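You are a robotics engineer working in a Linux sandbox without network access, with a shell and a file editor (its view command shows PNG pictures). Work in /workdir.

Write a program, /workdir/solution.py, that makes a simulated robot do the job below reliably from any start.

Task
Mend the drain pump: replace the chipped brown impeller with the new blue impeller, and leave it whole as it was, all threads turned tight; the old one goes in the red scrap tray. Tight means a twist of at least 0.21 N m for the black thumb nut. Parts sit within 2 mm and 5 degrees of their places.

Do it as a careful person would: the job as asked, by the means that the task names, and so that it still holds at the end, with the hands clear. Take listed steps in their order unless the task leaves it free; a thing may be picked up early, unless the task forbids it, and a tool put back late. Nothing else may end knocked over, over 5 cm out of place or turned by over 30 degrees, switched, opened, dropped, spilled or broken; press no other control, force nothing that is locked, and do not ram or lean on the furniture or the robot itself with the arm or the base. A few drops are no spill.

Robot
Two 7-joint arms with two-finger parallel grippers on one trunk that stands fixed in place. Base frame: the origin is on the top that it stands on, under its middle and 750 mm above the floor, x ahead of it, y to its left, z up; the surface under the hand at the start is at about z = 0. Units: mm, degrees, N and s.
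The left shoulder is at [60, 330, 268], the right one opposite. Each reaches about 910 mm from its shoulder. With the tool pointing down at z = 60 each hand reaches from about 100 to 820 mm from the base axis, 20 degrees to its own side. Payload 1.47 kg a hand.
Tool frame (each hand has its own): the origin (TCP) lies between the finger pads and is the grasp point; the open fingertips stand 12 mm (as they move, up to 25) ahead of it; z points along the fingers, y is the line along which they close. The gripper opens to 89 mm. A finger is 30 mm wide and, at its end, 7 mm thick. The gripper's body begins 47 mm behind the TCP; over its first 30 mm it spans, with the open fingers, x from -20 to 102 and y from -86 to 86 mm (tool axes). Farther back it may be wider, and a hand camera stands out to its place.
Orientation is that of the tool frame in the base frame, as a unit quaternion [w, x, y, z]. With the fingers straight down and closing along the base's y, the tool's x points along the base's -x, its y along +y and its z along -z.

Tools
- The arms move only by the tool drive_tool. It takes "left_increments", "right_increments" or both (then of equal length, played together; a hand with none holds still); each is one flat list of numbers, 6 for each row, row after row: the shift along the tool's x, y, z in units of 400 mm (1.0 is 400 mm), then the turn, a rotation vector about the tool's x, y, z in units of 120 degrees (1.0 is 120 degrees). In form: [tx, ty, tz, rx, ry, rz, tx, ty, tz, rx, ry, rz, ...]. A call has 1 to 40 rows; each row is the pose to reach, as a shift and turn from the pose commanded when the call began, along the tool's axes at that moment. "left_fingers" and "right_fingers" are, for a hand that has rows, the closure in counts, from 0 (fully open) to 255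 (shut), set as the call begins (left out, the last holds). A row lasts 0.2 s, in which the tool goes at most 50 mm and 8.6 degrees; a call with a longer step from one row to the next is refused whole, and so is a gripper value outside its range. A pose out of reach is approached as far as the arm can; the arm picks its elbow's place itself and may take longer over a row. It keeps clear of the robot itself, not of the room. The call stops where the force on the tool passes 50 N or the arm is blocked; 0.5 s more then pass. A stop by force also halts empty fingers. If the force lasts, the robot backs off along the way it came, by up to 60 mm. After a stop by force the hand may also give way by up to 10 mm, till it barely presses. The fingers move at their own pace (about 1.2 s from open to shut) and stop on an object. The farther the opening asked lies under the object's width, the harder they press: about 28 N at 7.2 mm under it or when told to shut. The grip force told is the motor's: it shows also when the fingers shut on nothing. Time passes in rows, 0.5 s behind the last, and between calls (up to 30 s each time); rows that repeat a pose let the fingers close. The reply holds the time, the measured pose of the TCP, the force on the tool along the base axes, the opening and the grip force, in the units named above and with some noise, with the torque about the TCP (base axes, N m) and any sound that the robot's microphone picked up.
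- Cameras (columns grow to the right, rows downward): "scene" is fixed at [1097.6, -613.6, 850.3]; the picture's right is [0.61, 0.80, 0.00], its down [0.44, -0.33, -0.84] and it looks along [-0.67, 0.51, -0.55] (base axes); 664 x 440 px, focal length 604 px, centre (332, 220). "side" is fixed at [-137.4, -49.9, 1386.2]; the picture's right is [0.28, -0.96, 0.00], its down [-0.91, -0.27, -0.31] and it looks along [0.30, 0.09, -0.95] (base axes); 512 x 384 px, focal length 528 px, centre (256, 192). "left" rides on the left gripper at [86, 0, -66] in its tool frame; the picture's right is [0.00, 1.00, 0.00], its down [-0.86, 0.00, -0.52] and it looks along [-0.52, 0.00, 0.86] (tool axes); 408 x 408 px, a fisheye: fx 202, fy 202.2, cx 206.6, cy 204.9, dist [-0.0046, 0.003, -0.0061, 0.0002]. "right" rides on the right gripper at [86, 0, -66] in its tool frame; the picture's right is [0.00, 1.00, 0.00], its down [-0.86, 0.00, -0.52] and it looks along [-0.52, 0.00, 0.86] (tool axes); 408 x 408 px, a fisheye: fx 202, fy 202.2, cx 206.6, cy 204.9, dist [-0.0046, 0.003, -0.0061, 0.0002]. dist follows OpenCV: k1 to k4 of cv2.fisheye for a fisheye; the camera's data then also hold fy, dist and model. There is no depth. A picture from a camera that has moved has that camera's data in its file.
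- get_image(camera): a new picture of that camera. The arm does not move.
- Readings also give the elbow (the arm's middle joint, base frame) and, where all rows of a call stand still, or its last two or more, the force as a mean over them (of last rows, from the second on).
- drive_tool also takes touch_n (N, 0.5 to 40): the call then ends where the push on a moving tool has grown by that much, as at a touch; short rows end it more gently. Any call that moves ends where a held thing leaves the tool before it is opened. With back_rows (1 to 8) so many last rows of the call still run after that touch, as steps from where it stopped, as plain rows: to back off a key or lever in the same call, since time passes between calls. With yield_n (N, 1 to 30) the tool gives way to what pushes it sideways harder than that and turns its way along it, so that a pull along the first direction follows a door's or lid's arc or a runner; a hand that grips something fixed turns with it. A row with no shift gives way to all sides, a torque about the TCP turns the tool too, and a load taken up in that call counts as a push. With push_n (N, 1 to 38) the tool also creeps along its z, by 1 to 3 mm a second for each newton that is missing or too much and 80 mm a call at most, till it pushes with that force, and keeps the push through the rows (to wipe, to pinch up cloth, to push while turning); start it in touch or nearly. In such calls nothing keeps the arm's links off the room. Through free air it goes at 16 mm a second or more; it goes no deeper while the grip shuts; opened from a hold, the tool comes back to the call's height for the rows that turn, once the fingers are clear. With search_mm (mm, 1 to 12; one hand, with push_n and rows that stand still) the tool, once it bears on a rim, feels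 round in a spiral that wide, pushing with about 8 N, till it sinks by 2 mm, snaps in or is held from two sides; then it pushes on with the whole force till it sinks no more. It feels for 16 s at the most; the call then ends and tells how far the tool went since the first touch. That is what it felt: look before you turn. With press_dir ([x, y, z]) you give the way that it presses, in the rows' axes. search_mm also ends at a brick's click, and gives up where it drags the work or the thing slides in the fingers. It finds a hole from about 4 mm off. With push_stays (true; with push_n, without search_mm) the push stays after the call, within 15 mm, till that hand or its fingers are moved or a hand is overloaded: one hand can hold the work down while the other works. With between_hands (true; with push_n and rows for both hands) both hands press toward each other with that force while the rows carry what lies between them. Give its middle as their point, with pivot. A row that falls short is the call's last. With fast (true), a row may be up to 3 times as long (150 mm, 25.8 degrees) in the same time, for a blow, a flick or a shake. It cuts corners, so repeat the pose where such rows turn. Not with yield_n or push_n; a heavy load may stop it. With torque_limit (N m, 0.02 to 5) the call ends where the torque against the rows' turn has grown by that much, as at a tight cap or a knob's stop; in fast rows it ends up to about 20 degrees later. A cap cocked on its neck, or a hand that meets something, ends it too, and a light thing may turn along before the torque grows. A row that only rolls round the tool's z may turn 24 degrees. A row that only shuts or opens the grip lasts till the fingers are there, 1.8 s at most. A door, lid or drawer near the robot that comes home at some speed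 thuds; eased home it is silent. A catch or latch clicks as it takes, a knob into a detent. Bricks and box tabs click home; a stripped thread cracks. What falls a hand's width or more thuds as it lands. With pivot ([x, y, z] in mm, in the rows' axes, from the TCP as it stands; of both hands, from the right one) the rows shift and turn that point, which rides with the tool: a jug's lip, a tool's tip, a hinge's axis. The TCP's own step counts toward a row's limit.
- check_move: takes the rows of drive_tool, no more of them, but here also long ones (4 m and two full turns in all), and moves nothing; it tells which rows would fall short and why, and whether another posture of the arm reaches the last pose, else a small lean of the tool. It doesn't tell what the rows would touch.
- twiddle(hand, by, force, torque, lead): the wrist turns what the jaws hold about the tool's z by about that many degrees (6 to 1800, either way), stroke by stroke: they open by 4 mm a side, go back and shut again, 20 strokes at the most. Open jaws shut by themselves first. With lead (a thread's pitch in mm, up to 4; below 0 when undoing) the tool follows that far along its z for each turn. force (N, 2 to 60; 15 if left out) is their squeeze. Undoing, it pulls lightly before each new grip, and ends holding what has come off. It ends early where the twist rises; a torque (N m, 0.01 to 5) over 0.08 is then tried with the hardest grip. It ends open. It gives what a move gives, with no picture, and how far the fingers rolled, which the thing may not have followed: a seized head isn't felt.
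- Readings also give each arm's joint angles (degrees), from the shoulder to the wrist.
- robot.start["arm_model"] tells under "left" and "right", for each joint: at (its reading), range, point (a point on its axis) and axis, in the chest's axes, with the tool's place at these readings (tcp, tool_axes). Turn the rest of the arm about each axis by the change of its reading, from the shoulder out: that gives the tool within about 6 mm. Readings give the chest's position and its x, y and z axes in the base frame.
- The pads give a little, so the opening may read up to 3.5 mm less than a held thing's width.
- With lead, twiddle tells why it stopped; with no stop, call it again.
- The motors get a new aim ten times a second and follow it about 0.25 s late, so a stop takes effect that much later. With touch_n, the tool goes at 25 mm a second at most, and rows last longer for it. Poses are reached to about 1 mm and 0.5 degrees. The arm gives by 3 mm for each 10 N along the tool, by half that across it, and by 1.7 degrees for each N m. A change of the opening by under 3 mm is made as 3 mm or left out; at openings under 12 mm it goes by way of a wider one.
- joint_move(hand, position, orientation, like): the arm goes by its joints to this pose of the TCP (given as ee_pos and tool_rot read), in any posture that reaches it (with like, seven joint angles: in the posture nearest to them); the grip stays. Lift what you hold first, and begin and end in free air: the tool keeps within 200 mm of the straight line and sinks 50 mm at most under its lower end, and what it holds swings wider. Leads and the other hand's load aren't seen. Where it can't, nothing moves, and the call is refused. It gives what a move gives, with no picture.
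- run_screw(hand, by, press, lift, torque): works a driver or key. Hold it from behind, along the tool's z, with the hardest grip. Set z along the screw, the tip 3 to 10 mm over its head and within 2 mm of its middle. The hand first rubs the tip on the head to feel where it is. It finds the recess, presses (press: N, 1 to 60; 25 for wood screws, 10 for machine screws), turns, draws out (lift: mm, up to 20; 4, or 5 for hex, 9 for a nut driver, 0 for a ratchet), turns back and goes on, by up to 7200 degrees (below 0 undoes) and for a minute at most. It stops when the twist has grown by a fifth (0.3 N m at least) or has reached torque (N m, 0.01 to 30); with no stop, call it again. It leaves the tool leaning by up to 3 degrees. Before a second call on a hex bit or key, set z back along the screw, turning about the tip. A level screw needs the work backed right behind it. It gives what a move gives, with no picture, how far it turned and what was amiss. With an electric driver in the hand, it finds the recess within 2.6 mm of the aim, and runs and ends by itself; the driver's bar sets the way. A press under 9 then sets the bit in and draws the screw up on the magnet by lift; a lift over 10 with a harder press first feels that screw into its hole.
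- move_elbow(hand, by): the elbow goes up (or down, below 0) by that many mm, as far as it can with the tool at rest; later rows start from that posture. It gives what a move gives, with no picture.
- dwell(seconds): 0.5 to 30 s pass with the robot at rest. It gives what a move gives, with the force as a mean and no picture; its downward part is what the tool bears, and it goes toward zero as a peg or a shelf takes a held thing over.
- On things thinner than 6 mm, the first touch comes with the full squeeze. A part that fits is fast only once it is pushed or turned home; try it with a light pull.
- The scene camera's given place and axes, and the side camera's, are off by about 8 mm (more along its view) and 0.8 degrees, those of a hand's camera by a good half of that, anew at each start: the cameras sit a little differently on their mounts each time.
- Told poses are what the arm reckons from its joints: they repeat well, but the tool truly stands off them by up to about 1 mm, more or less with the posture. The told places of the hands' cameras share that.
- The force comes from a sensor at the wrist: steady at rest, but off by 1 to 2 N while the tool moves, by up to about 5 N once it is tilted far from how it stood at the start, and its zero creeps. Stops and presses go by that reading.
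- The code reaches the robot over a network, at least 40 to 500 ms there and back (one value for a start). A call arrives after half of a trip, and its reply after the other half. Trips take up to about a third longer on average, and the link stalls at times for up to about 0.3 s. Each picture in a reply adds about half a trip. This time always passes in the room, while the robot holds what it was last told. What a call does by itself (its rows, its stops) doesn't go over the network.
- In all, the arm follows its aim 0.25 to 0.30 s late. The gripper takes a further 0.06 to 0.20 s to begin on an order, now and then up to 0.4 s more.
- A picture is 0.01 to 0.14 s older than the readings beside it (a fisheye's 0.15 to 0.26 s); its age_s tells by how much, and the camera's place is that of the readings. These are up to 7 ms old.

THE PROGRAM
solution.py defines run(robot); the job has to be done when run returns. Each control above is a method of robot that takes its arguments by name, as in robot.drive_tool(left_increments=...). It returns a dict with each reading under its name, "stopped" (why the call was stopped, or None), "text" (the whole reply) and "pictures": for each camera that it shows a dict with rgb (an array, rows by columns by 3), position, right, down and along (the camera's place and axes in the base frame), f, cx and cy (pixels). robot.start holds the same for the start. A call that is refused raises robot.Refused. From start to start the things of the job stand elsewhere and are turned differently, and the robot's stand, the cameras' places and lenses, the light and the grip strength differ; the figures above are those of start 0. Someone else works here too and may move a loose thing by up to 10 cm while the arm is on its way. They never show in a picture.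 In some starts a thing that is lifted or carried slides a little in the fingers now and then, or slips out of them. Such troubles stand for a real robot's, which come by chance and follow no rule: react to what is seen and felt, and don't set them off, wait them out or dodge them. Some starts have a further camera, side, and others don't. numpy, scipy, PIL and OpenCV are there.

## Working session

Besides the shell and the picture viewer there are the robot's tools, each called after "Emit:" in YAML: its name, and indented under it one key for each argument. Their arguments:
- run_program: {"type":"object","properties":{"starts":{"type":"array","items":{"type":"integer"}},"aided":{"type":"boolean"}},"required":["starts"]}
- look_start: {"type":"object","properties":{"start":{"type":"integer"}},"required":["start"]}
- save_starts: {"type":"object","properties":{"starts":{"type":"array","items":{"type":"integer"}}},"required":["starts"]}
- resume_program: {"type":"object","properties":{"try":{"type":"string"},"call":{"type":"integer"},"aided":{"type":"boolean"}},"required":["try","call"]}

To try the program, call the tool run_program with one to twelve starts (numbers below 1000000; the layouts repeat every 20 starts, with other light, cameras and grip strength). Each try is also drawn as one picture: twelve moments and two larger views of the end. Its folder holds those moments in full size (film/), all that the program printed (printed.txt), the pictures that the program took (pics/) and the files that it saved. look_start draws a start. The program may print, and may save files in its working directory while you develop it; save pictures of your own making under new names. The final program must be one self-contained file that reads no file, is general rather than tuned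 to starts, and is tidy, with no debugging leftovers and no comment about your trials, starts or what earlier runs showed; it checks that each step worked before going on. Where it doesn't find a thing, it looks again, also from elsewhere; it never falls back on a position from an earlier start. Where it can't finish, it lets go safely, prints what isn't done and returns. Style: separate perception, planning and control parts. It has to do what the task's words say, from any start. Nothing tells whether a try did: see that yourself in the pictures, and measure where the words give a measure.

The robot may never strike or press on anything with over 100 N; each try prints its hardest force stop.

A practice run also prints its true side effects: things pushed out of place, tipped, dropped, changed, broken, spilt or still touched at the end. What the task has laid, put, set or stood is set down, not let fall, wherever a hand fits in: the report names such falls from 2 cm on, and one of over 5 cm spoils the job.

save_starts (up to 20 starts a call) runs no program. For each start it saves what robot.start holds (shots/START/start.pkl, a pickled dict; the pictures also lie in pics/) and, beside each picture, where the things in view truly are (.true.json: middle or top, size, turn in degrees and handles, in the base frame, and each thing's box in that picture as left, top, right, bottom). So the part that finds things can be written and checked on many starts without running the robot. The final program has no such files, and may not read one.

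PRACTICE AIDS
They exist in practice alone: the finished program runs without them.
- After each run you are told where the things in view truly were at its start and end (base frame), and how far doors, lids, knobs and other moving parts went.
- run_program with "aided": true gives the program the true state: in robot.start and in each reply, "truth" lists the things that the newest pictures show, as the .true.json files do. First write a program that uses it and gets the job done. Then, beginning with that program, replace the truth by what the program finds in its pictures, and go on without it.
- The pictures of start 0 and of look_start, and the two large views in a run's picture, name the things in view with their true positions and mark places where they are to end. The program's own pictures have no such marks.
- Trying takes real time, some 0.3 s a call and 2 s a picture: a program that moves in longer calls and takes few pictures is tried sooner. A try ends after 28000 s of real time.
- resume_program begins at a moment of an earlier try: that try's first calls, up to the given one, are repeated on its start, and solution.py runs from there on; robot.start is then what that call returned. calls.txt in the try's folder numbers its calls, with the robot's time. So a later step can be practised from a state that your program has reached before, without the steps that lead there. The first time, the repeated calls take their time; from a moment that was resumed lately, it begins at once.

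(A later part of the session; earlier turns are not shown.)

```bash
cd /workdir; cat src/f_control.py
```

```text
# =============================================================================
# Control: the hands
# =============================================================================

FINGER_OPENINGS = (0, 7.9, 18.8, 30, 36.8, 54, 72, 88.8)
FINGER_COUNTS = (255, 230, 200, 170, 150, 100, 50, 0)
TOUCH_FORCE = 3.5
HOLD_FORCE, FIT_FORCE = 32.0, 42.0
LONGEST_SLIDE = 16.0
STAND_BY = np.array([330.0, 140.0, 340.0])
EASY_JOINTS = [35, -29, 0, 125, 0, 83]
HOLDER_HIGH_Z = 315.0
HOLDER_ASIDE = np.array([330.0, -660.0, 420.0])
HOLDER_REST = pointing_down(326, -755, 347, 122.5) @ turn(y=-15)
HOLDER_REST_JOINTS = [115, -20, -172, 70, 0, 105, 0]
HOLDER_WORK_JOINTS = ([80, -45, -70, 130, 0, 92, 62], [-85, 45, 108, 130, 0, 92, 62])


class Setback(Exception):
    """A step didn't work; it may be tried again."""


class Hand:
    """One arm and its gripper. `aim` follows the pose that the robot was last told."""

    def __init__(self, robot, readings, side):
        self.robot, self.readings, self.side = robot, readings, side
        self.aim = self.pose

    @property
    def pose(self):
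        pose = shift(*self.readings[f"{self.side}_ee_pos"])
        quaternion = np.roll(self.readings[f"{self.side}_tool_rot"], -1)
        pose[:3, :3] = Rotation.from_quat(quaternion).as_matrix()
        return pose

    @property
    def opening(self):
        return max(0.0, self.readings[f"{self.side}_opening"])

    @property
    def force(self):
        return np.array(self.readings[f"{self.side}_contact_force"])

    @property
    def roll(self):
        return self.readings[f"{self.side}_joint angles"][6]

    def call(self, control, **arguments):
        try:
            reply = getattr(self.robot, control)(**arguments)
        except self.robot.Refused as refusal:
            raise Setback(f"{control} was refused: {refusal}") from refusal
        self.readings.update(reply)
        return reply

    def increments(self, poses):
        steps = [inverse(self.aim) @ pose for pose in poses]
        rows = [np.r_[step[:3, 3] / 400, rotation_vector(step) / 120] for step in steps]
        return {f"{self.side}_increments": np.ravel(rows).tolist()}

    def can_follow(self, poses):
        return "every row is in reach" in self.call("check_move", **self.increments(poses))["text"]

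    def send(self, rows, **options):
        """Play one call's rows. Gives why the robot stopped early, if it did."""
        stopped = self.call("drive_tool", **self.increments(rows), **options)["stopped"]
        if stopped and "left the tool" in stopped:
            # Either hand may set this off. Let the fingers show whether a part is lost, then go on.
            self.aim = self.pose
            self.call("dwell", seconds=1.5)
            rows = rows[np.argmin([sum(difference(row, self.aim)) for row in rows]):]
            stopped = self.call("drive_tool", **self.increments(rows), **options)["stopped"]
        self.aim = self.pose if stopped else rows[-1]
        return stopped

    def drive(self, poses, opening=None, **options):
        """Go through poses, one to a row. Gives why the hand didn't get through, if so."""
        size = 40 if options else 20
        if opening is not None:
            counts = np.interp(opening, FINGER_OPENINGS, FINGER_COUNTS)
            options[f"{self.side}_fingers"] = round(counts)
        for first in range(0, len(poses), size):
            stopped = self.send(poses[first:first + size], **options)
            if stopped or difference(self.aim, self.pose)[0] > 20:
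                self.aim = self.pose
                return stopped or "it fell short"
        return None

    def move(self, poses, opening=None):
        """Go through free air, come to rest and make sure of having arrived."""
        goal = poses[-1]
        stopped = self.drive(poses + [goal] * 2, opening)
        if not stopped and max(difference(self.pose, goal)) > 2.5:
            self.aim = self.pose
            stopped = self.drive(straight(self.aim, goal, 15) + [goal] * 2)
        if stopped or max(difference(self.pose, goal)) > 3:
            self.aim = self.pose
            raise Setback(f"the {self.side} hand didn't get where it should ({stopped})")
        self.aim = between(self.aim, self.pose, 3)[1]

    def settle(self, goal):
        """Go the last short way to a pose, as exactly as the arm can."""
        for _ in range(3):
            self.drive(straight(self.aim, goal, 10) + [goal])
            if max(difference(self.pose, goal)) < 0.7:
                break
            self.aim = between(self.aim, self.pose, 2)[1]

    def feel(self, goal, force, step=2.0):
        """Go straight toward a pose till the hand meets a force; tells whether it did."""
        rows = [self.aim] + straight(self.aim, goal, max(step, difference(self.aim, goal)[0] / 39))
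        if self.drive(rows[1:], touch_n=force) is None:
            return False
        way = between(rows[0], goal, 400)
        self.aim = min(way, key=lambda pose: np.linalg.norm(pose[:3, 3] - self.pose[:3, 3]))
        return True

    def push(self, force, **options):
        self.drive([self.aim] * 10, push_n=force, **options)
        self.aim = self.pose

    def strain(self, way, distance):
        """Work a tight fit straight up (way 1) or down (-1); tells whether it went that far.

        Under load the arm gives sideways too, which would cock the part and jam it.
        So the load grows in steps, and each step yields to the force from the side.
        """
        unloaded, start, at_full_force = self.force, self.pose, 0
        for _ in range(24):
            load = self.force - unloaded
            missing = FIT_FORCE + way * load[2]
            at_full_force += missing < 4
            if at_full_force > 2 or way * (self.pose - start)[2, 3] > distance:
                break
            if self.send([shift(*0.3 * load[:2], way * min(0.35 * missing, 5)) @ self.aim] * 3):
                break
        went = way * (self.pose - start)[2, 3]
        self.drive(straight(self.aim, shift(*(self.pose - self.aim)[:3, 3]) @ self.aim, 8))
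        return went > distance

    def swing_to(self, pose, joints):
        """Go to a pose by the joints, into a posture like the given one."""
        joints = posture(self.robot.start["arm_model"][self.side], pose, joints).tolist()
        orientation = np.roll(Rotation.from_matrix(pose[:3, :3]).as_quat(), 1)
        self.call("joint_move", hand=self.side, position=pose[:3, 3].tolist(),
                  orientation=orientation.tolist(), like=joints)
        self.aim = self.pose

    def set_fingers(self, opening):
        self.drive([self.aim], opening)

    def back_off(self, distance, direction=Z):
        self.drive(straight(self.aim, shift(*distance * direction) @ self.aim, 12))
        if max(difference(self.aim, self.pose)) > 1.5:
            self.aim = self.pose


class Worker(Hand):
    """The left hand, which looks about, and takes and carries the parts."""

    def __init__(self, robot, readings, scene, holder):
        super().__init__(robot, readings, "left")
        self.scene, self.holder = scene, holder
        self.mount = np.zeros(6)
        self.part = self.grip = self.width = None

    def call(self, control, **arguments):
        """With every reply, make sure that a carried part is still there."""
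        reply = super().call(control, **arguments)
        if self.part and self.opening < 0.4 * self.width:
            part, self.part, self.aim = self.part, None, self.pose
            part.trace = self.held_pose[:3, 3]
            raise Setback(f"the {part.kind.name} slipped out of the fingers")
        return reply

    @property
    def held_pose(self):
        return self.pose @ self.grip

    def skin(self, opening=None):
        """Points all over the hand and what it holds, in the tool frame."""
        skins = [hand_skin(round(width)) for width in (self.opening, opening) if width is not None]
        if self.part:
            skins.append(apply(self.grip, self.part.kind.shape.skin(6)))
        return np.concatenate(skins)

    def way_to(self, goal, opening=None):
        """An empty hand keeps high; a part is carried slowly and just clear of things."""
        heights = self.scene.heights()
        if not self.holder.at_rest:
            points = apply(self.holder.pose, hand_skin(HOLDER_OPENING))
            np.maximum.at(heights, cells(points), points[:, 2])
        if self.part:
            heights, step, floor = np.maximum(heights, 25) + LONGEST_SLIDE + 5, 18, 0
        else:
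            heights, step, floor = heights + 18, 42, min(self.aim[2, 3], goal[2, 3])
        stops = [pose[:3, 3] for pose in (self.scene.pump, self.scene.board) if pose is not None]
        return route_in_reach(self.aim, self.roll, goal, stops, Terrain(heights),
                              self.skin(opening), step, floor)

    def travel(self, goal, opening=None):
        """Go to a pose; while the other hand is at the pump, feel the last way down."""
        rows = self.way_to(goal, opening)
        if overstretch(rows) > 12:
            raise Setback("the arm is too short to keep clear on its way")
        if self.holder.at_pump:
            self.move(rows[:1 + np.argmax([apart(row, goal) < 0.01 for row in rows])], opening)
            if self.feel(goal, 6, step=5):
                raise Setback("the hands are in each other's way")
        else:
            self.move(rows, opening)

    def stand_by(self, roll=None):
        """Wait to the left of the pump, low if a part is held, and bring the elbow back up."""
        roll = np.clip(self.roll, -140, 140) if roll is None else roll
        tool = pointing_down(*STAND_BY, yaw_for(roll, STAND_BY))
        if self.part:
            tool = Terrain(self.scene.heights()).above(shift(z=-tool[2, 3]) @ tool, self.skin(), 60)
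        self.travel(tool)
        self.swing_to(tool, [*EASY_JOINTS, float(roll)])

    def can_reach(self, first, *others):
        rows = self.way_to(first)
        return self.can_follow(rows[::1 + len(rows) // 30] + [first, *others])

    def first_in_reach(self, options, poses_of):
        """The first of some options whose poses the arm can reach, if any."""
        reachable = (option for option in islice(options, 30) if self.can_reach(*poses_of(option)))
        return next(reachable, None)

    def choose(self, options, poses_of, what):
        option = self.first_in_reach(options, poses_of)
        if option is None:
            raise Setback(f"the hand can't get at {what}")
        return option

    def view(self):
        picture = self.call("get_image", camera="left")["pictures"]["left"]
        view = View(picture, self.pose, self.opening, self.mount)
        return view.behind(fingers_shape(HOLDER_OPENING), self.holder.pose)

    def look(self):
        view = self.view()
        return view.behind(self.part.kind.shape, self.held_pose) if self.part else view

    def look_from(self, tool):
        self.travel(tool)
        return self.look()

    def reach_down(self, tool):
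        """Bring the open fingers round a part, along their length."""
        above = tool @ shift(z=apply(inverse(tool), self.pose[:3, 3])[2])
        if max(difference(self.aim, above)) > 2:
            self.settle(above)
        if self.feel(tool, 6, step=5):
            raise Setback("the fingers met something on their way down")

    def grasp(self, part, width):
        pose = self.scene.pose_of(part)
        self.set_fingers(0)
        if abs(self.opening - width) > 5:
            self.set_fingers(width + SPARE_OPENING)
            raise Setback(f"the fingers didn't close on the {part.kind.name} as they should")
        self.note_hold(part, inverse(self.pose) @ pose)

    def note_hold(self, part, grip):
        self.part, self.grip, self.width = part, grip, self.opening
        part.mounted, part.pose = False, None

    def measure_grip(self, may_have_slid):
        """See how the part sits in the fingers; gives the view."""
        view, kind = self.view(), self.part.kind
        grip = find_in_hand(view, kind, self.grip, may_have_slid)
        if grip is not None:
            self.grip = grip
        return view.behind(kind.shape, self.held_pose)

    def let_go(self):
        """Open the fingers and draw them back; gives the pose in which the part was left."""
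        pose, self.part = self.held_pose, None
        self.set_fingers(self.width + SPARE_OPENING)
        self.back_off(HOVER, -self.aim[:3, 2])
        return pose

    def twiddle(self, **arguments):
        stopped = self.call("twiddle", hand="left", **arguments)["stopped"]
        self.aim = self.pose
        return stopped or ""


class Holder(Hand):
    """The right hand, which keeps out of the way except to hold the pump down."""

    def __init__(self, robot, readings):
        super().__init__(robot, readings, "right")
        self.at_rest = self.at_pump = False

    def make_room(self):
        """Go up and out to the right, unwinding the wrist on the way."""
        self.move(straight(self.aim, shift(z=HOLDER_ASIDE[2] - self.aim[2, 3]) @ self.aim, 42))
        spin = (self.roll + azimuth(HOLDER_ASIDE[:2] - RIGHT_SHOULDER)
                - azimuth(self.aim[:2, 3] - RIGHT_SHOULDER))
        goal = pointing_down(*HOLDER_ASIDE, yaw_of(self.aim) + spin)
        count = 1 + int(max(apart(self.aim, goal) / 42, abs(spin) / ROW_TURN))
        self.move(between(self.aim, goal, count, spin)[1:], HOLDER_OPENING)

    def rest(self):
        if not self.at_rest:
            self.swing_to(HOLDER_REST, HOLDER_REST_JOINTS)
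            self.at_rest = True

    def get_ready(self, tool):
        """Swing to a pose high over the one that holds; tells whether that can be reached."""
        high = shift(z=HOLDER_HIGH_Z - tool[2, 3]) @ tool
        self.at_rest = False
        for joints in HOLDER_WORK_JOINTS:
            try:
                self.swing_to(high, joints)
            except Setback:
                continue
            if self.can_follow([shift(z=60) @ tool, shift(z=-10) @ tool]):
                return True
        return False

    def bear_down(self, tool):
        self.at_pump = True
        self.move(straight(self.aim, shift(z=60) @ tool, 30))
        if not self.feel(shift(z=-10) @ tool, TOUCH_FORCE, step=3) or abs(
                self.pose[2, 3] - tool[2, 3]) > 6:
            raise Setback("the right hand didn't meet the pump's deck")
        unloaded = self.force[2]
        self.push(HOLD_FORCE, press_dir=(-Z @ self.aim[:3, :3]).tolist(), push_stays=True)
        if self.force[2] - unloaded < 0.5 * HOLD_FORCE:
            raise Setback("the right hand doesn't bear on the pump")

    def ease_off(self):
        if self.at_pump:
            self.back_off(15)
            self.at_pump = False

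    def stow(self):
        if not self.at_rest:
            self.ease_off()
            self.back_off(max(0, HOLDER_HIGH_Z - self.aim[2, 3]))
            self.rest()
```

```bash
cd /workdir; cat src/g_job.py
```

```text
# =============================================================================
# Control: looking for things
# =============================================================================

SURVEY_SPOTS = ((300, -110), (300, 130), (250, -200), (260, 210), (380, 0))
SURVEY_Z, WIDE_HEIGHT, PUMP_HOVER_Z = 310.0, 210.0, 152.0


class Lookout:
    """Moves the camera about and keeps the scene up to date."""

    def __init__(self, hand, scene):
        self.hand, self.scene = hand, scene
        self.has_bearings, self.misses = False, 0

    def survey(self):
        """Find the pump, the board and the tray from above; gives the views."""
        scene, views = self.scene, []
        yaws = yaw_of(scene.pump) + span(-30, 30, 6) if self.has_bearings else range(0, 360, 6)
        for x, y in SURVEY_SPOTS:
            views.append(self.hand.look_from(pointing_down(x, y, SURVEY_Z, 0)))
            if len(views) > 1 and self.map_table(views, find_pump(views, scene.pump_shape(), yaws)):
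                break
        if scene.pump is None or scene.board is None or scene.tray is None:
            raise Setback("the pump, the board or the tray is not to be seen")
        return views

    def map_table(self, views, pump):
        """Note what the views show; tells whether they show all."""
        found = {"pump": pump,
                 "board": find_rectangle(views, BOARD, "wood", SURE_MATCH),
                 "tray": find_rectangle(views, TRAY, "red", GOOD_MATCH)}
        for name, pose in {**found, "leaflet": find_leaflet(views)}.items():
            if pose is not None:
                setattr(self.scene, name, pose)
        self.scene.note_open_table(views)
        return all(pose is not None for pose in found.values())

    def get_bearings(self):
        """Survey the table, then find on the pump how the camera sits on the hand."""
        hand, scene, shape = self.hand, self.scene, self.scene.pump_shape()
        hand.mount[:], scene.pump = 0, None
        wide = self.survey()
        reachable = (tool for tool in calibration_poses(scene, hand.skin()) if hand.can_reach(tool))
        close = [hand.look_from(tool) for tool in islice(reachable, 4)]
        usable = [view for view in wide if follow_pump(view, shape, scene.pump) is not None]
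        if len(close) < 3:
            raise Setback("the hand can't look at the pump from enough sides")
        pump = calibrate(usable + close, shape, scene.pump)
        if min(agreement([view], shape, pump) for view in close) < SURE_MATCH:
            raise Setback("the views of the pump don't agree")
        scene.open_table[:] = False
        self.map_table(wide + close, pump)
        self.has_bearings = True

    def look_at(self, spot, height, part=None):
        """Two views of a spot, from another side after each miss; none if it is out of reach."""
        options = viewpoints(self.scene, part, spot, height, self.hand.skin())
        first = 2 * self.misses % max(1, len(options))
        tools = self.hand.first_in_reach(options[first:] + options[:first], list)
        return [self.hand.look_from(tool) for tool in tools or ()]

    def update_pump(self, view, without):
        pose = follow_pump(view, self.scene.pump_shape(without), self.scene.pump)
        if pose is None:
            raise Setback("the pump didn't show where it stood")
        self.scene.pump = pose

    def update_tray(self):
        for height in (90, WIDE_HEIGHT):
            views = self.look_at(apply(self.scene.tray, 15 * Z), height)
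            pose = find_rectangle(views, TRAY, "red", GOOD_MATCH)
            if pose is not None:
                self.scene.tray = pose
                return
        self.misses += 1
        raise Setback("the tray didn't show where it stood")

    def likely_spots(self, part):
        """Where to look for a loose part: where it was, then wherever its colour shows."""
        scene, kind = self.scene, part.kind
        if part.pose is not None:
            part.trace = scene.middle_of(part)
            yield part.trace
        seat = (scene.pump @ part.seat)[:3, 3]
        trace = scene.board[:3, 3] if part.trace is None else part.trace
        if np.linalg.norm(trace[:2] - seat[:2]) < 30:
            yield np.r_[seat[:2], kind.peg_z + kind.middle]
        centres = [trace] + [pose[:3, 3] for pose in (scene.pump, scene.board, scene.tray)]
        for centre in spread(centres, 120, 4):
            views = self.look_at(np.r_[centre[:2], 20], WIDE_HEIGHT, part)
            scene.note_open_table(views)
            views = [scene.around(view, part) for view in views]
            yield from sight_part(views, scene, part, centre, 280)[:3]

    def locate(self, part):
        """Find a loose part, which may have fallen onto its pegs; gives the close views."""
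        scene = self.scene
        for spot in self.likely_spots(part):
            views = self.look_at(spot, 57 + part.kind.bulk, part)
            part.pose = None
            if views and np.linalg.norm(spot[:2] - (scene.pump @ part.seat)[:2, 3]) < 20:
                lifts = [find_on_pegs(view, scene, part) for view in views]
                highest = part.kind.on_z - part.seat[2, 3]
                if None not in lifts and np.ptp(lifts) < 2 and max(lifts) < highest:
                    part.mounted, part.lift = True, np.mean(lifts)
                    return views
            views = [scene.around(view, part) for view in views]
            part.pose = find_part(views, scene, part, spot, 50)
            if part.pose is not None:
                self.misses = 0
                return views
        self.misses += 1
        raise Setback(f"the {part.kind.name} is not to be seen")

    def inspect(self, part, grips=None):
        """From above a mounted part, see the pump and how high the part sits on it.

        Gives the tool pose that takes the part.
        """
        hand, scene, kind = self.hand, self.scene, part.kind

        def poses_of(grip):
            tool = scene.pose_of(part) @ inverse(grip)
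            return shift(z=max(HOVER, PUMP_HOVER_Z - tool[2, 3])) @ tool, tool

        grips = grips or grips_on_pump(scene, part, usual_grips(kind))
        for first in range(0, len(grips), max(1, len(grips) // 3)):
            grip = hand.choose(grips[first:], poses_of, f"the {kind.name}")
            hand.travel(poses_of(grip)[0], kind.width + SPARE_OPENING)
            view = hand.look()
            self.update_pump(view.behind(kind.shape, scene.pose_of(part)), without=part)
            lift = find_on_pegs(view, scene, part)
            if lift is not None:
                part.lift = lift
                return poses_of(grip)[1]
        part.trace, part.mounted = scene.middle_of(part), False
        raise Setback(f"the {kind.name} is not on its place")


# =============================================================================
# Control: the job
# =============================================================================

ATTEMPTS = 8
THREAD_PITCH, TIGHTENING_TORQUE = 1.0, 0.32


class Job:
    def __init__(self, robot):
        readings = dict(robot.start)
        self.scene = Scene()
        self.holder = Holder(robot, readings)
        self.hand = Worker(robot, readings, self.scene, self.holder)
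        self.lookout = Lookout(self.hand, self.scene)
        self.failed_picks, self.holds_tried = [], 0

    def steps(self):
        scene = self.scene
        first, second = scene.nuts
        return [("make room for the left arm", self.make_room),
                ("find the pump, the board and the tray", self.lookout.get_bearings),
                ("find the blue impeller", self.lookout.locate, scene.new),
                ("take off the first thumb nut", self.set_aside, first),
                ("take off the second thumb nut", self.set_aside, second),
                ("take off the cover", self.set_aside, scene.cover),
                ("put the brown impeller in the scrap tray", self.scrap, scene.old),
                ("fit the blue impeller", self.install, scene.new),
                ("put the cover back", self.install, scene.cover),
                ("screw on the first thumb nut", self.install, first),
                ("screw on the second thumb nut", self.install, second),
                ("check that the first thumb nut is still tight", self.install, first)]

    def run(self):
        steps = self.steps()
        while steps and self.persevere(*steps[0]):
            steps.pop(0)
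        self.persevere("take the hands clear", self.withdraw)
        undone = "; ".join(step[0] for step in steps)
        print(f"Not done: {undone}." if undone else "The pump is mended.")

    def persevere(self, name, action, *arguments):
        for attempt in range(ATTEMPTS):
            try:
                if attempt:
                    self.recover()
                action(*arguments)
                return True
            except Setback as setback:
                print(f"Trying to {name}: {setback}.")
        return False

    def recover(self):
        """After a setback: get the hands clear of the work and empty, and look round anew."""
        hand = self.hand
        if hand.feel(hand.aim @ shift(z=-50), 12, step=5) and hand.part:
            self.leave(mounted=False)
        if self.lookout.has_bearings:
            self.clear_hands()
            if hand.part:
                self.park()
                hand.stand_by()
            self.lookout.survey()

    def make_room(self):
        self.holder.make_room()
        self.hand.travel(pointing_down(*STAND_BY, 0))
        self.holder.rest()

    def clear_hands(self):
        self.holder.ease_off()
        self.hand.stand_by()
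        self.holder.stow()

    def withdraw(self):
        if self.hand.part:
            self.recover()
        self.clear_hands()

    # Taking parts off, up and aside

    def set_aside(self, part):
        if not part.mounted:
            self.lookout.locate(part)
        if part.mounted or within(self.scene.pump, 95, 70, self.scene.middle_of(part)):
            self.take(part)
            self.park()
            self.lookout.locate(part)

    def scrap(self, part):
        if not part.mounted:
            self.lookout.locate(part)
        if not self.lies_in_tray(part):
            self.take(part)
            self.lookout.update_tray()
            self.set_down(tray_places(self.scene, part.kind, self.hand.grip, self.hand.width))
            self.lookout.locate(part)
        if not self.lies_in_tray(part):
            raise Setback(f"the {part.kind.name} doesn't lie in the tray")
        self.clear_hands()

    def lies_in_tray(self, part):
        middle = self.scene.middle_of(part)
        return within(self.scene.tray, 52, 42, middle) and middle[2] < 30

    def take(self, part):
        if not part.mounted:
            self.pick_up(part)
        elif part.kind is THUMB_NUT:
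            self.unscrew(part)
        elif part.kind is PUMP_COVER:
            self.lift_off(part)
        else:
            self.pull_off(part)

    def unscrew(self, nut):
        hand = self.hand
        for _ in range(10):
            hand.reach_down(self.lookout.inspect(nut))
            hand.twiddle(by=-1800, force=30, lead=-THREAD_PITCH, torque=0.8)
            if abs(hand.opening - nut.kind.width) < 4:
                hand.note_hold(nut, grip_of(nut.kind, 0))
                self.draw_off(20, mounted=True)
                return
            hand.back_off(25)
        raise Setback("the thumb nut doesn't come off")

    def lift_off(self, part):
        self.hand.reach_down(self.lookout.inspect(part))
        self.hand.grasp(part, part.kind.width)
        self.draw_off(part.kind.peg_z + 8 - self.hand.held_pose[2, 3], mounted=True)

    def pull_off(self, impeller):
        hand, holder, scene = self.hand, self.holder, self.scene
        self.lookout.inspect(impeller)
        hand.stand_by()
        options = holds(scene)[self.holds_tried % 5:][:5]
        self.holds_tried += 2
        tool, grip = next((hold for hold in options if holder.get_ready(hold[0])), (None, None))
        if tool is None:
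            raise Setback("the right hand can't get at the pump")
        hand.stand_by(wrist_roll(scene.pump @ inverse(grip)))
        holder.bear_down(tool)
        hand.reach_down(self.lookout.inspect(impeller, [grip]))
        hand.grasp(impeller, impeller.kind.width)
        if not hand.strain(1, SHAFT_Z - DECK_Z + 2):
            self.leave(mounted=True)
            raise Setback("the impeller doesn't come off its shaft")
        self.draw_off(20, mounted=True)
        self.clear_hands()

    def draw_off(self, distance, mounted):
        """Draw the held part out along the fingers, making sure that it comes freely."""
        hand, kind = self.hand, self.hand.part.kind
        if hand.feel(hand.aim @ shift(z=-distance), 10, step=4):
            self.leave(mounted)
            raise Setback(f"the {kind.name} doesn't come away freely")

    def leave(self, mounted):
        """Let go of a part that is stuck, where it is."""
        part = self.hand.part
        part.pose, part.mounted = self.hand.let_go(), mounted

    def pick_up(self, part, views=()):
        """Take a loose part. Tells whether it is then held fit to go on the pump."""
        hand, scene, kind = self.hand, self.scene, part.kind

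        def poses_of(option):
            tool = part.pose @ inverse(option[0])
            return tool @ shift(z=-HOVER), tool

        def untried(option):
            tool = poses_of(option)[1]
            return all(max(difference(tool, failed)) > 15 for failed in self.failed_picks)

        fit_grips = [(grip, kind.width) for grip in grips_on_table(scene, part)[:12]]
        options = chain(fit_grips, any_grips(scene, part, righting=part is not scene.old))
        option = hand.choose(filter(untried, options), poses_of, f"the {kind.name}")
        hand.travel(poses_of(option)[0], option[1] + SPARE_OPENING)
        pose = follow_part([*views, scene.around(hand.look(), part)], scene, part)
        self.failed_picks.append(poses_of(option)[1])
        if pose is None:
            raise Setback(f"the {kind.name} no longer lies where it was seen")
        part.pose = pose
        hand.reach_down(poses_of(option)[1])
        hand.grasp(part, option[1])
        hand.measure_grip(may_have_slid=False)
        self.draw_off(15 if tilt_of(hand.aim) > 165 else HOVER, mounted=False)
        self.failed_picks.pop()
        return any(option is fit for fit in fit_grips)

    def park(self):
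        hand = self.hand
        self.set_down(parking_places(self.scene, hand.part.kind, hand.grip, hand.width))

    def set_down(self, places):
        hand, part = self.hand, self.hand.part
        over = shift(z=LONGEST_SLIDE + 12)
        tool = hand.choose(places, lambda tool: (over @ tool, tool), "a place to put it down")
        hand.travel(over @ tool)
        touched = hand.feel(shift(z=-12) @ tool, TOUCH_FORCE)
        if not touched or (hand.pose - tool)[2, 3] > LONGEST_SLIDE:
            self.scene.no_parking[cells(apply(tool, hand.skin()[hand.skin()[:, 2] > 0]))] = True
            raise Setback(f"the {part.kind.name} didn't come to rest at the height of the ground")
        hand.let_go()
        part.pose = tool @ hand.grip

    # Putting parts on

    def fetch(self, part):
        """Get a loose part into the hand, first setting it upright and clear if need be."""
        for _ in range(5):
            views = self.lookout.locate(part)
            if part.mounted or self.pick_up(part, views):
                return
            self.park()
        raise Setback(f"the {part.kind.name} won't be set upright")

    def install(self, part):
        if not part.mounted:
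            self.fetch(part)
        if not part.mounted:
            self.offer(part)
        if part.kind is THUMB_NUT:
            self.screw_down(part)
        elif part.kind is NEW_IMPELLER:
            self.press_home(part)
        self.lookout.inspect(part)
        if part.lift > part.kind.seated:
            self.take(part)
            raise Setback(f"the {part.kind.name} stood {part.lift:.1f} mm above its seat")

    def offer(self, part):
        """Bring the held part over its pegs, put it onto them and let go."""
        hand, scene, kind = self.hand, self.scene, part.kind

        def tool_at(z, grip):
            return scene.pump @ shift(z=z - part.seat[2, 3]) @ part.seat @ inverse(grip)

        clear_z = STUD_Z + LONGEST_SLIDE + 5
        hand.grip = hand.choose(grips_on_pump(scene, part, alike_grips(kind, hand.grip)),
                                lambda grip: (tool_at(clear_z, grip), tool_at(kind.on_z, grip)),
                                f"the place of the {kind.name}")
        hand.travel(tool_at(clear_z, hand.grip))
        self.lookout.update_pump(hand.measure_grip(may_have_slid=True), without=part)
        if hand.feel(tool_at(kind.peg_z + 6, hand.grip), TOUCH_FORCE, step=5):
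            raise Setback(f"the {kind.name} met something above its place")
        self.lookout.update_pump(hand.measure_grip(may_have_slid=True), without=part)
        hand.settle(tool_at(kind.peg_z + 4, hand.grip))

        hand.feel(shift(z=part.seat[2, 3] - 4 - hand.held_pose[2, 3]) @ hand.aim, kind.push, step=1)
        if hand.held_pose[2, 3] > kind.on_z:
            hand.push(kind.push + 2, search_mm=3)
        if hand.held_pose[2, 3] > kind.on_z:
            raise Setback(f"the {kind.name} didn't go onto its place")
        part.lift = max(0, hand.let_go()[2, 3] - part.seat[2, 3])
        part.mounted = True

    def press_home(self, impeller):
        """Press the impeller down on its shaft with the shut fingertips."""
        hand = self.hand
        tool = self.lookout.inspect(impeller)
        hand.set_fingers(0)
        tool = shift(z=DECK_Z + IMPELLER_HEIGHT + fingertip_reach(0) - tool[2, 3]) @ tool
        hand.settle(shift(z=impeller.lift + 8) @ tool)
        if not hand.feel(shift(z=-8) @ tool, TOUCH_FORCE):
            raise Setback("the fingertips didn't meet the impeller")
        hand.strain(-1, SHAFT_Z - DECK_Z + 5)
        hand.back_off(30)

    def screw_down(self, nut):
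        hand = self.hand
        for _ in range(10):
            hand.reach_down(self.lookout.inspect(nut))
            stopped = hand.twiddle(by=1800, force=20, lead=THREAD_PITCH, torque=TIGHTENING_TORQUE)
            hand.back_off(25)
            if "torque asked for" in stopped:
                return
        self.take(nut)
        raise Setback("the thumb nut doesn't come tight")


def run(robot):
    Job(robot).run()
```

```bash
cd /workdir; cat src/d_find.py; cat build.sh; cat dev/wrap.py
```

```text
# =============================================================================
# Perception: finding the things, and what is known about the scene
# =============================================================================

FAINT_MATCH, GOOD_MATCH, SURE_MATCH = 0.35, 0.45, 0.6
# A search is a tilt of a part's axis, a step in its turn and how many poses are kept.
LEVEL_SEARCHES = [(0, 5, 3), (180, 10, 2)]
LEANING_SEARCHES = [(tilt, 20, 3) for tilt in span(12, 168, 22.5)]
CELL = 3.0
GRID_XS, GRID_YS = np.arange(-150, 750, CELL), np.arange(-660, 660, CELL)
GRID, GRID_SHAPE = lattice(GRID_XS, GRID_YS, (0,)), (len(GRID_XS), len(GRID_YS))
ROBOT_POSTS = np.array([(60, 330), (60, -330), (0, 0)])
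POST_DISTANCE = np.linalg.norm(GRID[:, None, :2] - ROBOT_POSTS, axis=2).min(1).reshape(GRID_SHAPE)


def cells(points):
    """Indices of the grid cells under points."""
    return tuple(np.rint((points[..., axis] - line[0]) / CELL).clip(0, len(line) - 1).astype(int)
                 for axis, line in enumerate((GRID_XS, GRID_YS)))


def within(pose, half_x, half_y, points):
    local = apply(inverse(pose), points)
    return (np.abs(local[..., 0]) < half_x) & (np.abs(local[..., 1]) < half_y)


@dataclass(eq=False)
class Part:
    kind: Kind
    seat: np.ndarray            # its place in the pump's frame
    mounted: bool = True
    lift: float = 0.0           # how high it stands over that place while it is mounted
    pose: np.ndarray = None     # how it lies while it is loose, if that is known
    trace: np.ndarray = None    # the point near which it is to be looked for otherwise

    @property
    def place(self):
        return shift(z=self.lift) @ self.seat


class Scene:
    def __init__(self):
        self.pump = self.board = self.tray = self.leaflet = None
        self.nuts = [Part(THUMB_NUT, shift(x, 0, SLEEVE_Z)) for x in STUD_XS]
        self.cover = Part(PUMP_COVER, shift(z=DECK_Z))
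        self.old = Part(OLD_IMPELLER, shift(z=DECK_Z))
        self.new = Part(NEW_IMPELLER, shift(z=DECK_Z), mounted=False)
        self.parts = [*self.nuts, self.cover, self.old, self.new]
        self.open_table, self.no_parking = np.zeros((2, *GRID_SHAPE), bool)

    def pump_shape(self, without=None):
        shape = PUMP
        for part in self.parts:
            shut_in = self.cover.mounted and part.kind.shape is IMPELLER
            if part.mounted and part is not without and not shut_in:
                shape = shape.plus(part.kind.shape, part.place)
        return shape

    def pose_of(self, part):
        return self.pump @ part.place if part.mounted and self.pump is not None else part.pose

    def middle_of(self, part):
        return apply(self.pose_of(part), part.kind.middle * Z)

    def things(self, without=None):
        """Shapes and poses of all that is known to stand on the table."""
        things = [(PUMP, self.pump), (BOARD, self.board), (TRAY, self.tray),
                  (ROUND_LEAFLET, self.leaflet)]
        things += [(part.kind.shape, self.pose_of(part))
                   for part in self.parts if part is not without]
        return [(shape, pose) for shape, pose in things if pose is not None]

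    def around(self, view, part):
        """A view, knowing what may hide a part in it."""
        for shape, pose in self.things(without=part):
            view = view.behind(shape, pose)
        return view

    def ground(self, points):
        """Height of the flat surface on which something would lie at these points."""
        heights = np.zeros(len(points))
        for pose, half_x, half_y, z in ((self.board, 83, 93, BOARD_Z), (self.pump, 83, 58, PLATE_Z),
                                        (self.tray, 62, 52, TRAY_FLOOR_Z)):
            if pose is not None:
                heights[within(pose, half_x, half_y, points)] = z
        return heights

    def known_heights(self, without=None):
        heights = self.ground(GRID).reshape(GRID_SHAPE)
        for shape, pose in self.things(without):
            points = apply(pose, shape.skin())
            np.maximum.at(heights, cells(points), points[:, 2])
        return ndimage.grey_closing(heights, 2)

    def note_open_table(self, views):
        """Mark where the table is bare, or bears nothing but things of the job."""
        self.open_table |= ndimage.binary_dilation(self.known_heights() > 0, iterations=4)
        for view in views:
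            steep = unit(view.eye - GRID)[:, 2] > 0.6
            bare = steep & (view.sample(view.mask("table"), GRID) == 1)
            self.open_table |= bare.reshape(GRID_SHAPE)

    def heights(self, without=None):
        """A map of heights to keep above. What isn't known is taken to rise steeply."""
        known = self.known_heights(without)
        patches, _ = ndimage.label(~ndimage.binary_opening(~self.open_table, iterations=3))
        unknown = ~np.isin(patches, patches[known > 0]) | (patches == 0)
        heights = np.minimum(2.0 * CELL * ndimage.distance_transform_edt(unknown), 270)
        heights[POST_DISTANCE < 65] = 270
        return np.maximum(heights, known)


def patch_centres(view, colour):
    """Pixels in the middle of patches of a colour, and the angles out to their rims."""
    sizes = view.patch_sizes(colour)
    rows, columns = np.nonzero((sizes == ndimage.maximum_filter(sizes, 7)) & (sizes > 0.008))
    return np.c_[columns, rows], sizes[rows, columns]


def spread(points, gap, count):
    """The first points that lie a gap apart."""
    chosen = []
    for point in points:
        if len(chosen) < count and all(np.linalg.norm(point - other) > gap for other in chosen):
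            chosen.append(point)
    return chosen


def best_of(scored, least=GOOD_MATCH):
    """The pose with the best score, if that is good enough."""
    score, pose = max(scored, key=lambda pair: pair[0], default=(0, None))
    return pose if score >= least else None


def stands_free(view, pose):
    """Whether the table is mostly bare round a place, as it is round the pump."""
    ring = apply(pose, _circle(125, 0, Z, False, 12)[:, 0])
    bare = view.sample(view.mask("table"), ring)
    return np.nansum(bare) > 0.5 * max(np.isfinite(bare).sum(), len(ring) / 2)


def find_pump(views, shape, yaws):
    """Look for the pump around each large colourless patch that stands free on the table."""
    scored = []
    for view in views:
        pixels, sizes = patch_centres(view, "metal")
        spots = view.at_height(pixels, 30)
        distances = np.linalg.norm(spots - view.eye, axis=1)
        spots = [spots[i] * (1, 1, 0) for i in np.argsort(-sizes)
                 if distances[i] < 600 and sizes[i] * distances[i] > 15]
        for spot in spread([spot for spot in spots if stands_free(view, shift(*spot))], 40, 3):
            guesses = [standing(*spot, yaw) for yaw in yaws]
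            for guess in best_slides([view], shape, guesses, disc_lattice(45, 2.5), 4):
                pose = fit([view], shape, guess, (5, 5, 6, 0, 0, 4))
                scored.append((agreement([view], shape, pose) * stands_free(view, pose),
                               shift(z=-pose[2, 3]) @ pose))
    return best_of(scored, SURE_MATCH)


def follow_pump(view, shape, pose):
    """The pump's pose in a view, if it still stands about where it did."""
    guesses = [pose @ turn(z=yaw) for yaw in (0, -2, 2, -4, 4)]
    guesses = [pose] + best_slides([view], shape, guesses, disc_lattice(12, 1), 1)
    poses = [fit([view], shape, guess, (3, 3, 0, 0, 0, 2), (3, 2, 2)) for guess in guesses]
    return best_of((agreement([view], shape, pose), pose) for pose in poses)


def find_rectangle(views, shape, colour, least):
    """Find the board or the tray as a patch of its colour and about its size."""
    size = np.ptp(shape.skin(), axis=0)
    scored = []
    for view in views:
        mask = ndimage.binary_opening(view.mask(colour)).astype(np.uint8)
        for contour in cv2.findContours(mask, cv2.RETR_EXTERNAL, cv2.CHAIN_APPROX_NONE)[0]:
            outline = view.at_height(contour[:, 0], 0.7 * size[2])[:, :2].astype(np.float32)
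            middle, sides, yaw = cv2.minAreaRect(outline)
            if np.abs(np.sort(sides) / np.sort(size[:2]) - 1).max() > 0.3:
                continue
            guesses = [standing(*middle, 0, yaw + quarter + change)
                       for quarter in (0, 90) for change in (-6, -3, 0, 3, 6)]
            for guess in best_slides([view], shape, guesses, disc_lattice(16, 2), 3):
                pose = fit([view], shape, guess, (5, 5, 0, 0, 0, 3))
                scored.append((agreement([view], shape, pose), pose))
    return best_of(scored, least)


def find_leaflet(views):
    """Find the leaning leaflet by its foot: a long white edge that faces the robot."""
    seen = np.array([view.sample(view.mask("metal"), GRID) for view in views])
    white = (np.nansum(seen, axis=0) / (np.isfinite(seen).sum(axis=0) + 0.1)).reshape(GRID_SHAPE)
    feet = lattice(span(250, 700, 9), span(-450, 450, 9), (0,))
    scored = []
    for yaw in span(-30, 30, 3):
        on, off = (white[cells(feet[:, None] + apply(turn(z=yaw), strip))].sum(axis=1)
                   for strip in (lattice((12,), span(-200, 200, 16), (0,)),
                                 lattice((-12,), span(-200, 200, 16), (0,))))
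        scored.append(((on - off).max(), standing(*feet[(on - off).argmax()], yaw)))
    guesses = [guess for _, guess in sorted(scored, key=lambda pair: -pair[0])[:5]]
    poses = [fit(views, LEAFLET, guess, (10, 10, 0, 0, 0, 4), (8, 6, 4, 3, 2))
             for guess in best_slides(views, LEAFLET, guesses, disc_lattice(24, 2), 3)]
    return best_of([(agreement(views, LEAFLET, pose), pose) for pose in poses], SURE_MATCH)


def colour_spots(views, kind):
    """Points at which the views agree on a patch of a part's colour and size, best first."""
    heights = np.arange(10.0, 140, 4)
    maps = [view.patch_sizes(kind.colour) for view in views]
    spots, merits = [np.empty((0, 3))], [np.empty(0)]
    for view in views:
        pixels, sizes = patch_centres(view, kind.colour)
        points = view.at_height(pixels[:, None], heights[None]).reshape(-1, 3)
        radii = np.array([other.sample(sizes, points) * np.linalg.norm(points - other.eye, axis=1)
                          for other, sizes in zip(views, maps)])
        misfit = np.abs(np.log(np.maximum(radii, 1) / kind.bulk))
        shown = np.isfinite(radii)
        merit = np.where(shown, 1 - misfit, 0).sum(axis=0) / np.sqrt(shown.sum(axis=0) + 0.1)
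        merit = merit - 0.003 * np.abs(points[:, 2] - kind.middle - 4)
        best = merit.reshape(-1, len(heights)).argmax(1) + np.arange(len(pixels)) * len(heights)
        spots.append(points[best])
        merits.append(merit[best])
    spots, merits = np.concatenate(spots), np.concatenate(merits)
    order = np.argsort(-merits)
    return spots[order[merits[order] > 0.25]]


def attitudes(kind, tilt, step):
    return [turn(z=heading) @ turn(y=tilt) @ turn(z=spin)
            for heading in span(0, 360, step / max(np.sin(np.radians(tilt)), 1e-3))[:-1]
            for spin in np.arange(0, kind.period or 1, step)]


def match(views, scene, kind, pose):
    """How well a loose part at a pose explains the views, from 0 to about 0.8."""
    points = apply(pose, kind.shape.skin())
    gap = (points[:, 2] - scene.ground(points)).min()
    if gap > 0 and within(scene.pump, 75, 65, pose[:3, 3]):
        gap = min(gap, 2)
    return (agreement(views, kind.shape, pose) * min(1, colour_share(views, kind, pose) / 0.7)
            / (1 + (gap / 5) ** 4))


def refit(views, scene, kind, pose):
    """Refine a loose part's pose; one that is nearly upright may stand flat on the ground."""
    middle = shift(z=kind.middle)
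    shape = Shape().plus(kind.shape, inverse(middle))
    pose = fit(views, shape, pose @ middle, (4, 4, 2, 10, 10, 10), (5, 4, 3, 2, 2))
    pose = pose @ inverse(middle)
    ground = scene.ground(apply(pose, kind.shape.skin(6))).max()
    if tilt_of(pose) < 20 and abs(pose[2, 3] - ground) < 5:
        flat = standing(*(pose @ middle)[:2, 3], ground, yaw_of(pose))
        flat = fit(views, kind.shape, flat, (3, 3, 0, 0, 0, 5), (3, 2, 2))
        if agreement(views, kind.shape, flat) > 0.8 * agreement(views, kind.shape, pose):
            return flat
    return pose


def poses_near(views, scene, kind, pose):
    """Refits of a pose after the likeliest of the turns that a fit alone doesn't find."""
    middle = shift(z=kind.middle)
    spun = [pose @ turn(z=spin) for spin in np.arange(0, kind.period or 1, 4)]
    tipped = [nudged(pose @ middle, np.r_[0, 0, 0, tip]) @ inverse(middle)
              for tip in disc_lattice(10, 5)]
    offsets = disc_lattice(4, 1, (-4, -2, 0, 2, 4))
    return [refit(views, scene, kind, guess) for guesses in (spun, tipped)
            for guess in best_slides(views, kind.shape, guesses, offsets, 2)]


def poses_at(views, scene, kind, spot, tilt, step, count):
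    """The likeliest poses of a part whose bulk lies near a spot, for one tilt of its axis."""
    guesses = []
    for attitude in attitudes(kind, tilt, step):
        pose = shift(*spot) @ attitude @ shift(z=-kind.middle)
        points = apply(pose, kind.shape.skin(6))
        gap = (points[:, 2] - scene.ground(points)).min()
        guesses.append(shift(z=-gap * (gap < 30)) @ pose)
    offsets = disc_lattice(6 + 0.4 * kind.bulk, 2, (-6, -3, 0, 3, 6) if spot[2] > 50 else (0,))
    return [refit(views, scene, kind, guess)
            for guess in best_slides(views, kind.shape, guesses, offsets, count)]


def sight_part(views, scene, part, near, radius):
    """Spots within a radius of a point at which a loose part may lie, best first.

    It lies on the pump or on open ground, which a printed picture of it doesn't.
    """
    spots = colour_spots(views, part.kind)
    spots = spots[np.linalg.norm(spots[:, :2] - near[:2], axis=1) < radius]
    rings = spots[:, None] + _circle(part.kind.bulk + 12, 0, Z, False, 6)[:, 0]
    on_ground = (spots[:, 2] < 55) & (scene.open_table[cells(rings)].mean(axis=1) > 0.35)
    on_ground &= POST_DISTANCE[cells(spots)] > 80
    spots = spots[on_ground | within(scene.pump, 95, 70, spots)]
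    for other in scene.parts:
        alike = {other.kind.colour, part.kind.colour} <= {"black", "grey"}
        if other is not part and alike and scene.pose_of(other) is not None:
            distances = np.linalg.norm(spots - scene.middle_of(other), axis=1)
            spots = spots[distances > other.kind.bulk + 4]
    return spread(spots, part.kind.bulk, 5)


def find_part(views, scene, part, near, radius):
    """A loose part's pose in close views, however it lies.

    Of the poses that match, the one that explains the most edges wins.
    """
    kind = part.kind
    spots = sight_part(views, scene, part, near, radius)
    spots = spread([*spots, near], 10, 5) if spots else []

    def weight(pose):
        return (match(views, scene, kind, pose) - 0.3) * edge_count(views, kind.shape, pose) ** 0.5

    def polished(pose):
        for _ in range(3):
            better = max(poses_near(views, scene, kind, pose), key=weight)
            if weight(better) < weight(pose) + 0.1:
                break
            pose = better
        return pose

    best = None
    for searches in (LEVEL_SEARCHES, LEANING_SEARCHES):
        for spot in spots:
            poses = [pose for search in searches
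                     for pose in poses_at(views, scene, kind, spot, *search)]
            pose = polished(max(poses, key=weight))
            if match(views, scene, kind, pose) >= GOOD_MATCH:
                best = pose if best is None else max(best, pose, key=weight)
            if best is not None and match(views, scene, kind, best) >= SURE_MATCH and (
                    tilt_of(best) < 30 or searches is LEANING_SEARCHES):
                return best
    return best


def follow_part(views, scene, part):
    """A loose part's refined pose, if in the last view it still lies as in the others."""
    kind = part.kind
    guess = slide(views[-1:], kind.shape, part.pose, disc_lattice(3, 1))[1]
    pose = refit(views, scene, kind, guess)
    return best_of([(min(match([view], scene, kind, pose) for view in views), pose)])


def find_on_pegs(view, scene, part):
    """How high a part stands over its seat on the pump; None if it isn't there."""
    kind, seat = part.kind, scene.pump @ part.seat
    view = view.behind(scene.pump_shape(without=part), scene.pump)
    guess = slide([view], kind.shape, seat, lattice((0,), (0,), span(0, 16, 1)))[1]
    pose = fit([view], kind.shape, guess, (0, 0, 3, 0, 0, 2), (3, 2, 2))
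    score = agreement([view], kind.shape, pose) * min(1, colour_share([view], kind, pose) / 0.5)
    return pose[2, 3] - seat[2, 3] if score >= FAINT_MATCH else None


def find_in_hand(view, kind, grip, may_have_slid):
    """A held part's pose in the tool frame, refined from `grip`.

    One picture can't tell the distance well. So a part that has just been taken is
    held to its known depth along the fingers, and one that may have slid down them
    is held to its place across them.
    """
    views = [view.from_tool()]
    xs, zs, sigma = (span(-3, 3, 1), (0,), (2, 1, 0, 2, 2, 3))
    if may_have_slid:
        xs, zs, sigma = ((0,), span(-2, 14, 1), (0, 1, 3, 2, 2, 3))
    spun = [grip @ turn(z=spin) for spin in (span(-12, 12, 2) if kind.period else (0,))]
    guesses = [grip, *best_slides(views, kind.shape, spun, lattice(xs, (-1, 0, 1), zs), 3)]
    poses = [fit(views, kind.shape, guess, sigma, (5, 4, 3, 2, 2)) for guess in guesses]
    return best_of(((agreement(views, kind.shape, pose), pose) for pose in poses), FAINT_MATCH)


#!/bin/bash
# build.sh            -> final solution.py
# build.sh dev [x.py] -> with the dev wrapper (and an extra experiment)
cd /workdir
cat src/[a-h]_*.py > solution.py
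if [ "$1" = dev ]; then cat dev/wrap.py >> solution.py; [ -n "$2" ] && cat "$2" >> solution.py; fi
python -m py_compile solution.py && wc -l solution.py


# ---------------- dev wrapper ----------------
import time, pickle, builtins, traceback, functools
_log = open('log.txt', 'w'); _t0 = time.time(); _shots = []; _n = [0]; _job = []
def log(*a): builtins.print(*a, file=_log, flush=True)
def print(*a):
    builtins.print(*a); log('!!', '#%d' % _n[0], *a)
def _p(T):
    if T is None: return 'None'
    return '[%.1f %.1f %.1f] y%.1f t%.1f' % (*T[:3, 3], wrap(yaw_of(T)), tilt_of(T))
class Spy:
    def __init__(s, robot): s.r = robot; s.start = robot.start; s.Refused = robot.Refused; s.last = dict(robot.start)
    def __getattr__(s, name):
        def call(**k):
            if _n[0] > MAXCALLS or time.time() - _t0 > MAXWALL: raise RuntimeError('watchdog')
            h = k.get('hand') or ('right' if 'right_increments' in k else 'left')
            rows = len(k.get(h + '_increments', [])) // 6
            opts = ' '.join('%s=%s' % (a, np.round(np.array(v, float), 2).tolist()) for a, v in k.items() if not a.endswith('increments') and a not in ('hand', 'camera', 'orientation'))
            _n[0] += 1
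            try: r = getattr(s.r, name)(**k)
            except s.Refused as e:
                log('#%d' % _n[0], name, h, opts, 'REFUSED', e); raise
            s.last.update(r); l = s.last
            text = ' | '.join(x for x in r['text'].split('\n') if not x.startswith(('head', 'left', 'right', 'chest', 't:')))
            if name == 'check_move':
                log('#%d check %s %d %s' % (_n[0], h[0], rows, r['text'].replace('\n', ' | ')[:230])); return r
            if name == 'get_image':
                _shots.append(dict(tag='#%d' % _n[0], cam='left', pic=r['pictures']['left'], truth=r.get('truth'), read={a: v for a, v in l.items() if a not in ('pictures', 'truth', 'arm_model')}))
                log('#%d pic%d' % (_n[0], len(_shots) - 1), '; '.join('%s %s %d %d' % (t['name'].replace('black thumb ', '').replace('pump ', '').replace(' impeller', '').replace('chipped ', '').replace('new ', ''), ','.join('%d' % x for x in t['centre']), t['yaw'], t['tilt']) for t in r.get('truth') or [] if 'centre' in t and any(w in t['name'] for w in ('nut', 'impeller', 'cover', 'motor'))))
                return r
            T = shift(*l[h + '_ee_pos']); T[:3, :3] = Rotation.from_quat(np.roll(l[h + '_tool_rot'], -1)).as_matrix()
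            log('#%d t%.0f w%d %s %s%d %s ->' % (_n[0], l['t'], time.time() - _t0, name[:5], h[0].upper(), rows, opts), _p(T), 'F', l[h + '_contact_force'], 'Tz', l[h + '_torque'][2], 'op', l[h + '_opening'], 'J %d %d %d' % tuple(l[h + '_joint angles'][j] for j in (0, 2, 6)), ('RF %s' % l['right_contact_force']) if h == 'left' and _job and _job[0].holder.at_pump else '', text.replace('the force on the tool changed by as much as was asked', 'TOUCH').replace("; the commanded pose now lies on the row's line, as far along as the tool got", '').replace('stopped in ', '').replace(' (%s hand)' % h, '')[:200])
            return r
        return call
def _spy(name, fmt):
    f = globals()[name]
    @functools.wraps(f)
    def g(*a, **k):
        t = time.process_time(); r = f(*a, **k); log('  *', name, fmt(r, *a, **k), '%.1fs' % (time.process_time() - t)); return r
    globals()[name] = g
def _ag(views, shape, T): return '' if T is None else 'ag ' + ' '.join('%.2f' % agreement([v], shape, T) for v in views)
_spy('find_pump', lambda r, v, s, y: _p(r) + _ag(v, s, r))
_spy('calibrate', lambda r, v, s, p: _p(r) + _ag(v, s, r) + ' mount %s' % v[0].mount.round(2).tolist())
_spy('follow_pump', lambda r, v, s, p: _p(r) + _ag([v], s, r))
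_spy('find_rectangle', lambda r, v, s, c, l: c + _p(r) + _ag(v, s, r))
_spy('find_leaflet', lambda r, v: _p(r) + _ag(v, LEAFLET, r))
_spy('find_part', lambda r, v, sc, p, n, rad: p.kind.name + _p(r) + _ag(v, p.kind.shape, r))
_spy('follow_part', lambda r, v, sc, p: p.kind.name + _p(r) + _ag(v, p.kind.shape, r))
_spy('sight_part', lambda r, v, sc, p, n, rad: p.kind.name + str(np.round(r).astype(int).tolist()))
_spy('find_on_pegs', lambda r, v, sc, p: '%s %s' % (p.kind.name, r if r is None else '%.1f' % r + _ag([v.behind(sc.pump_shape(p), sc.pump)], p.kind.shape, sc.pump @ shift(z=r) @ p.seat)))
_spy('find_in_hand', lambda r, v, k, g, m: '%s slid=%s %s -> %s %s world %s' % (k.name, m, _p(g), _p(r), _ag([v.from_tool()], k.shape, r), _p(None if r is None else v.tool @ r)))
_persevere = Job.persevere
def _pers(self, name, *a):
    log('==', name, '#%d' % _n[0], 'w%d' % (time.time() - _t0))
    sc = self.scene
    pickle.dump(dict(mount=self.hand.mount, pump=sc.pump, board=sc.board, tray=sc.tray, leaflet=sc.leaflet, open=np.packbits(sc.open_table), parts=[(p.mounted, p.lift, p.pose, p.trace) for p in sc.parts]), open('state_%d.pkl' % _n[0], 'wb'))
    return _persevere(self, name, *a)
Job.persevere = _pers
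MAXCALLS, MAXWALL = 1300, 5400
def main(job): job.run()
def run(robot):
    try:
        job = Job(Spy(robot)); _job.append(job); main(job)
    except Exception:
        log(traceback.format_exc()); builtins.print(traceback.format_exc()[-600:])
    finally:
        pickle.dump(_shots, open('shots.pkl', 'wb'))
```

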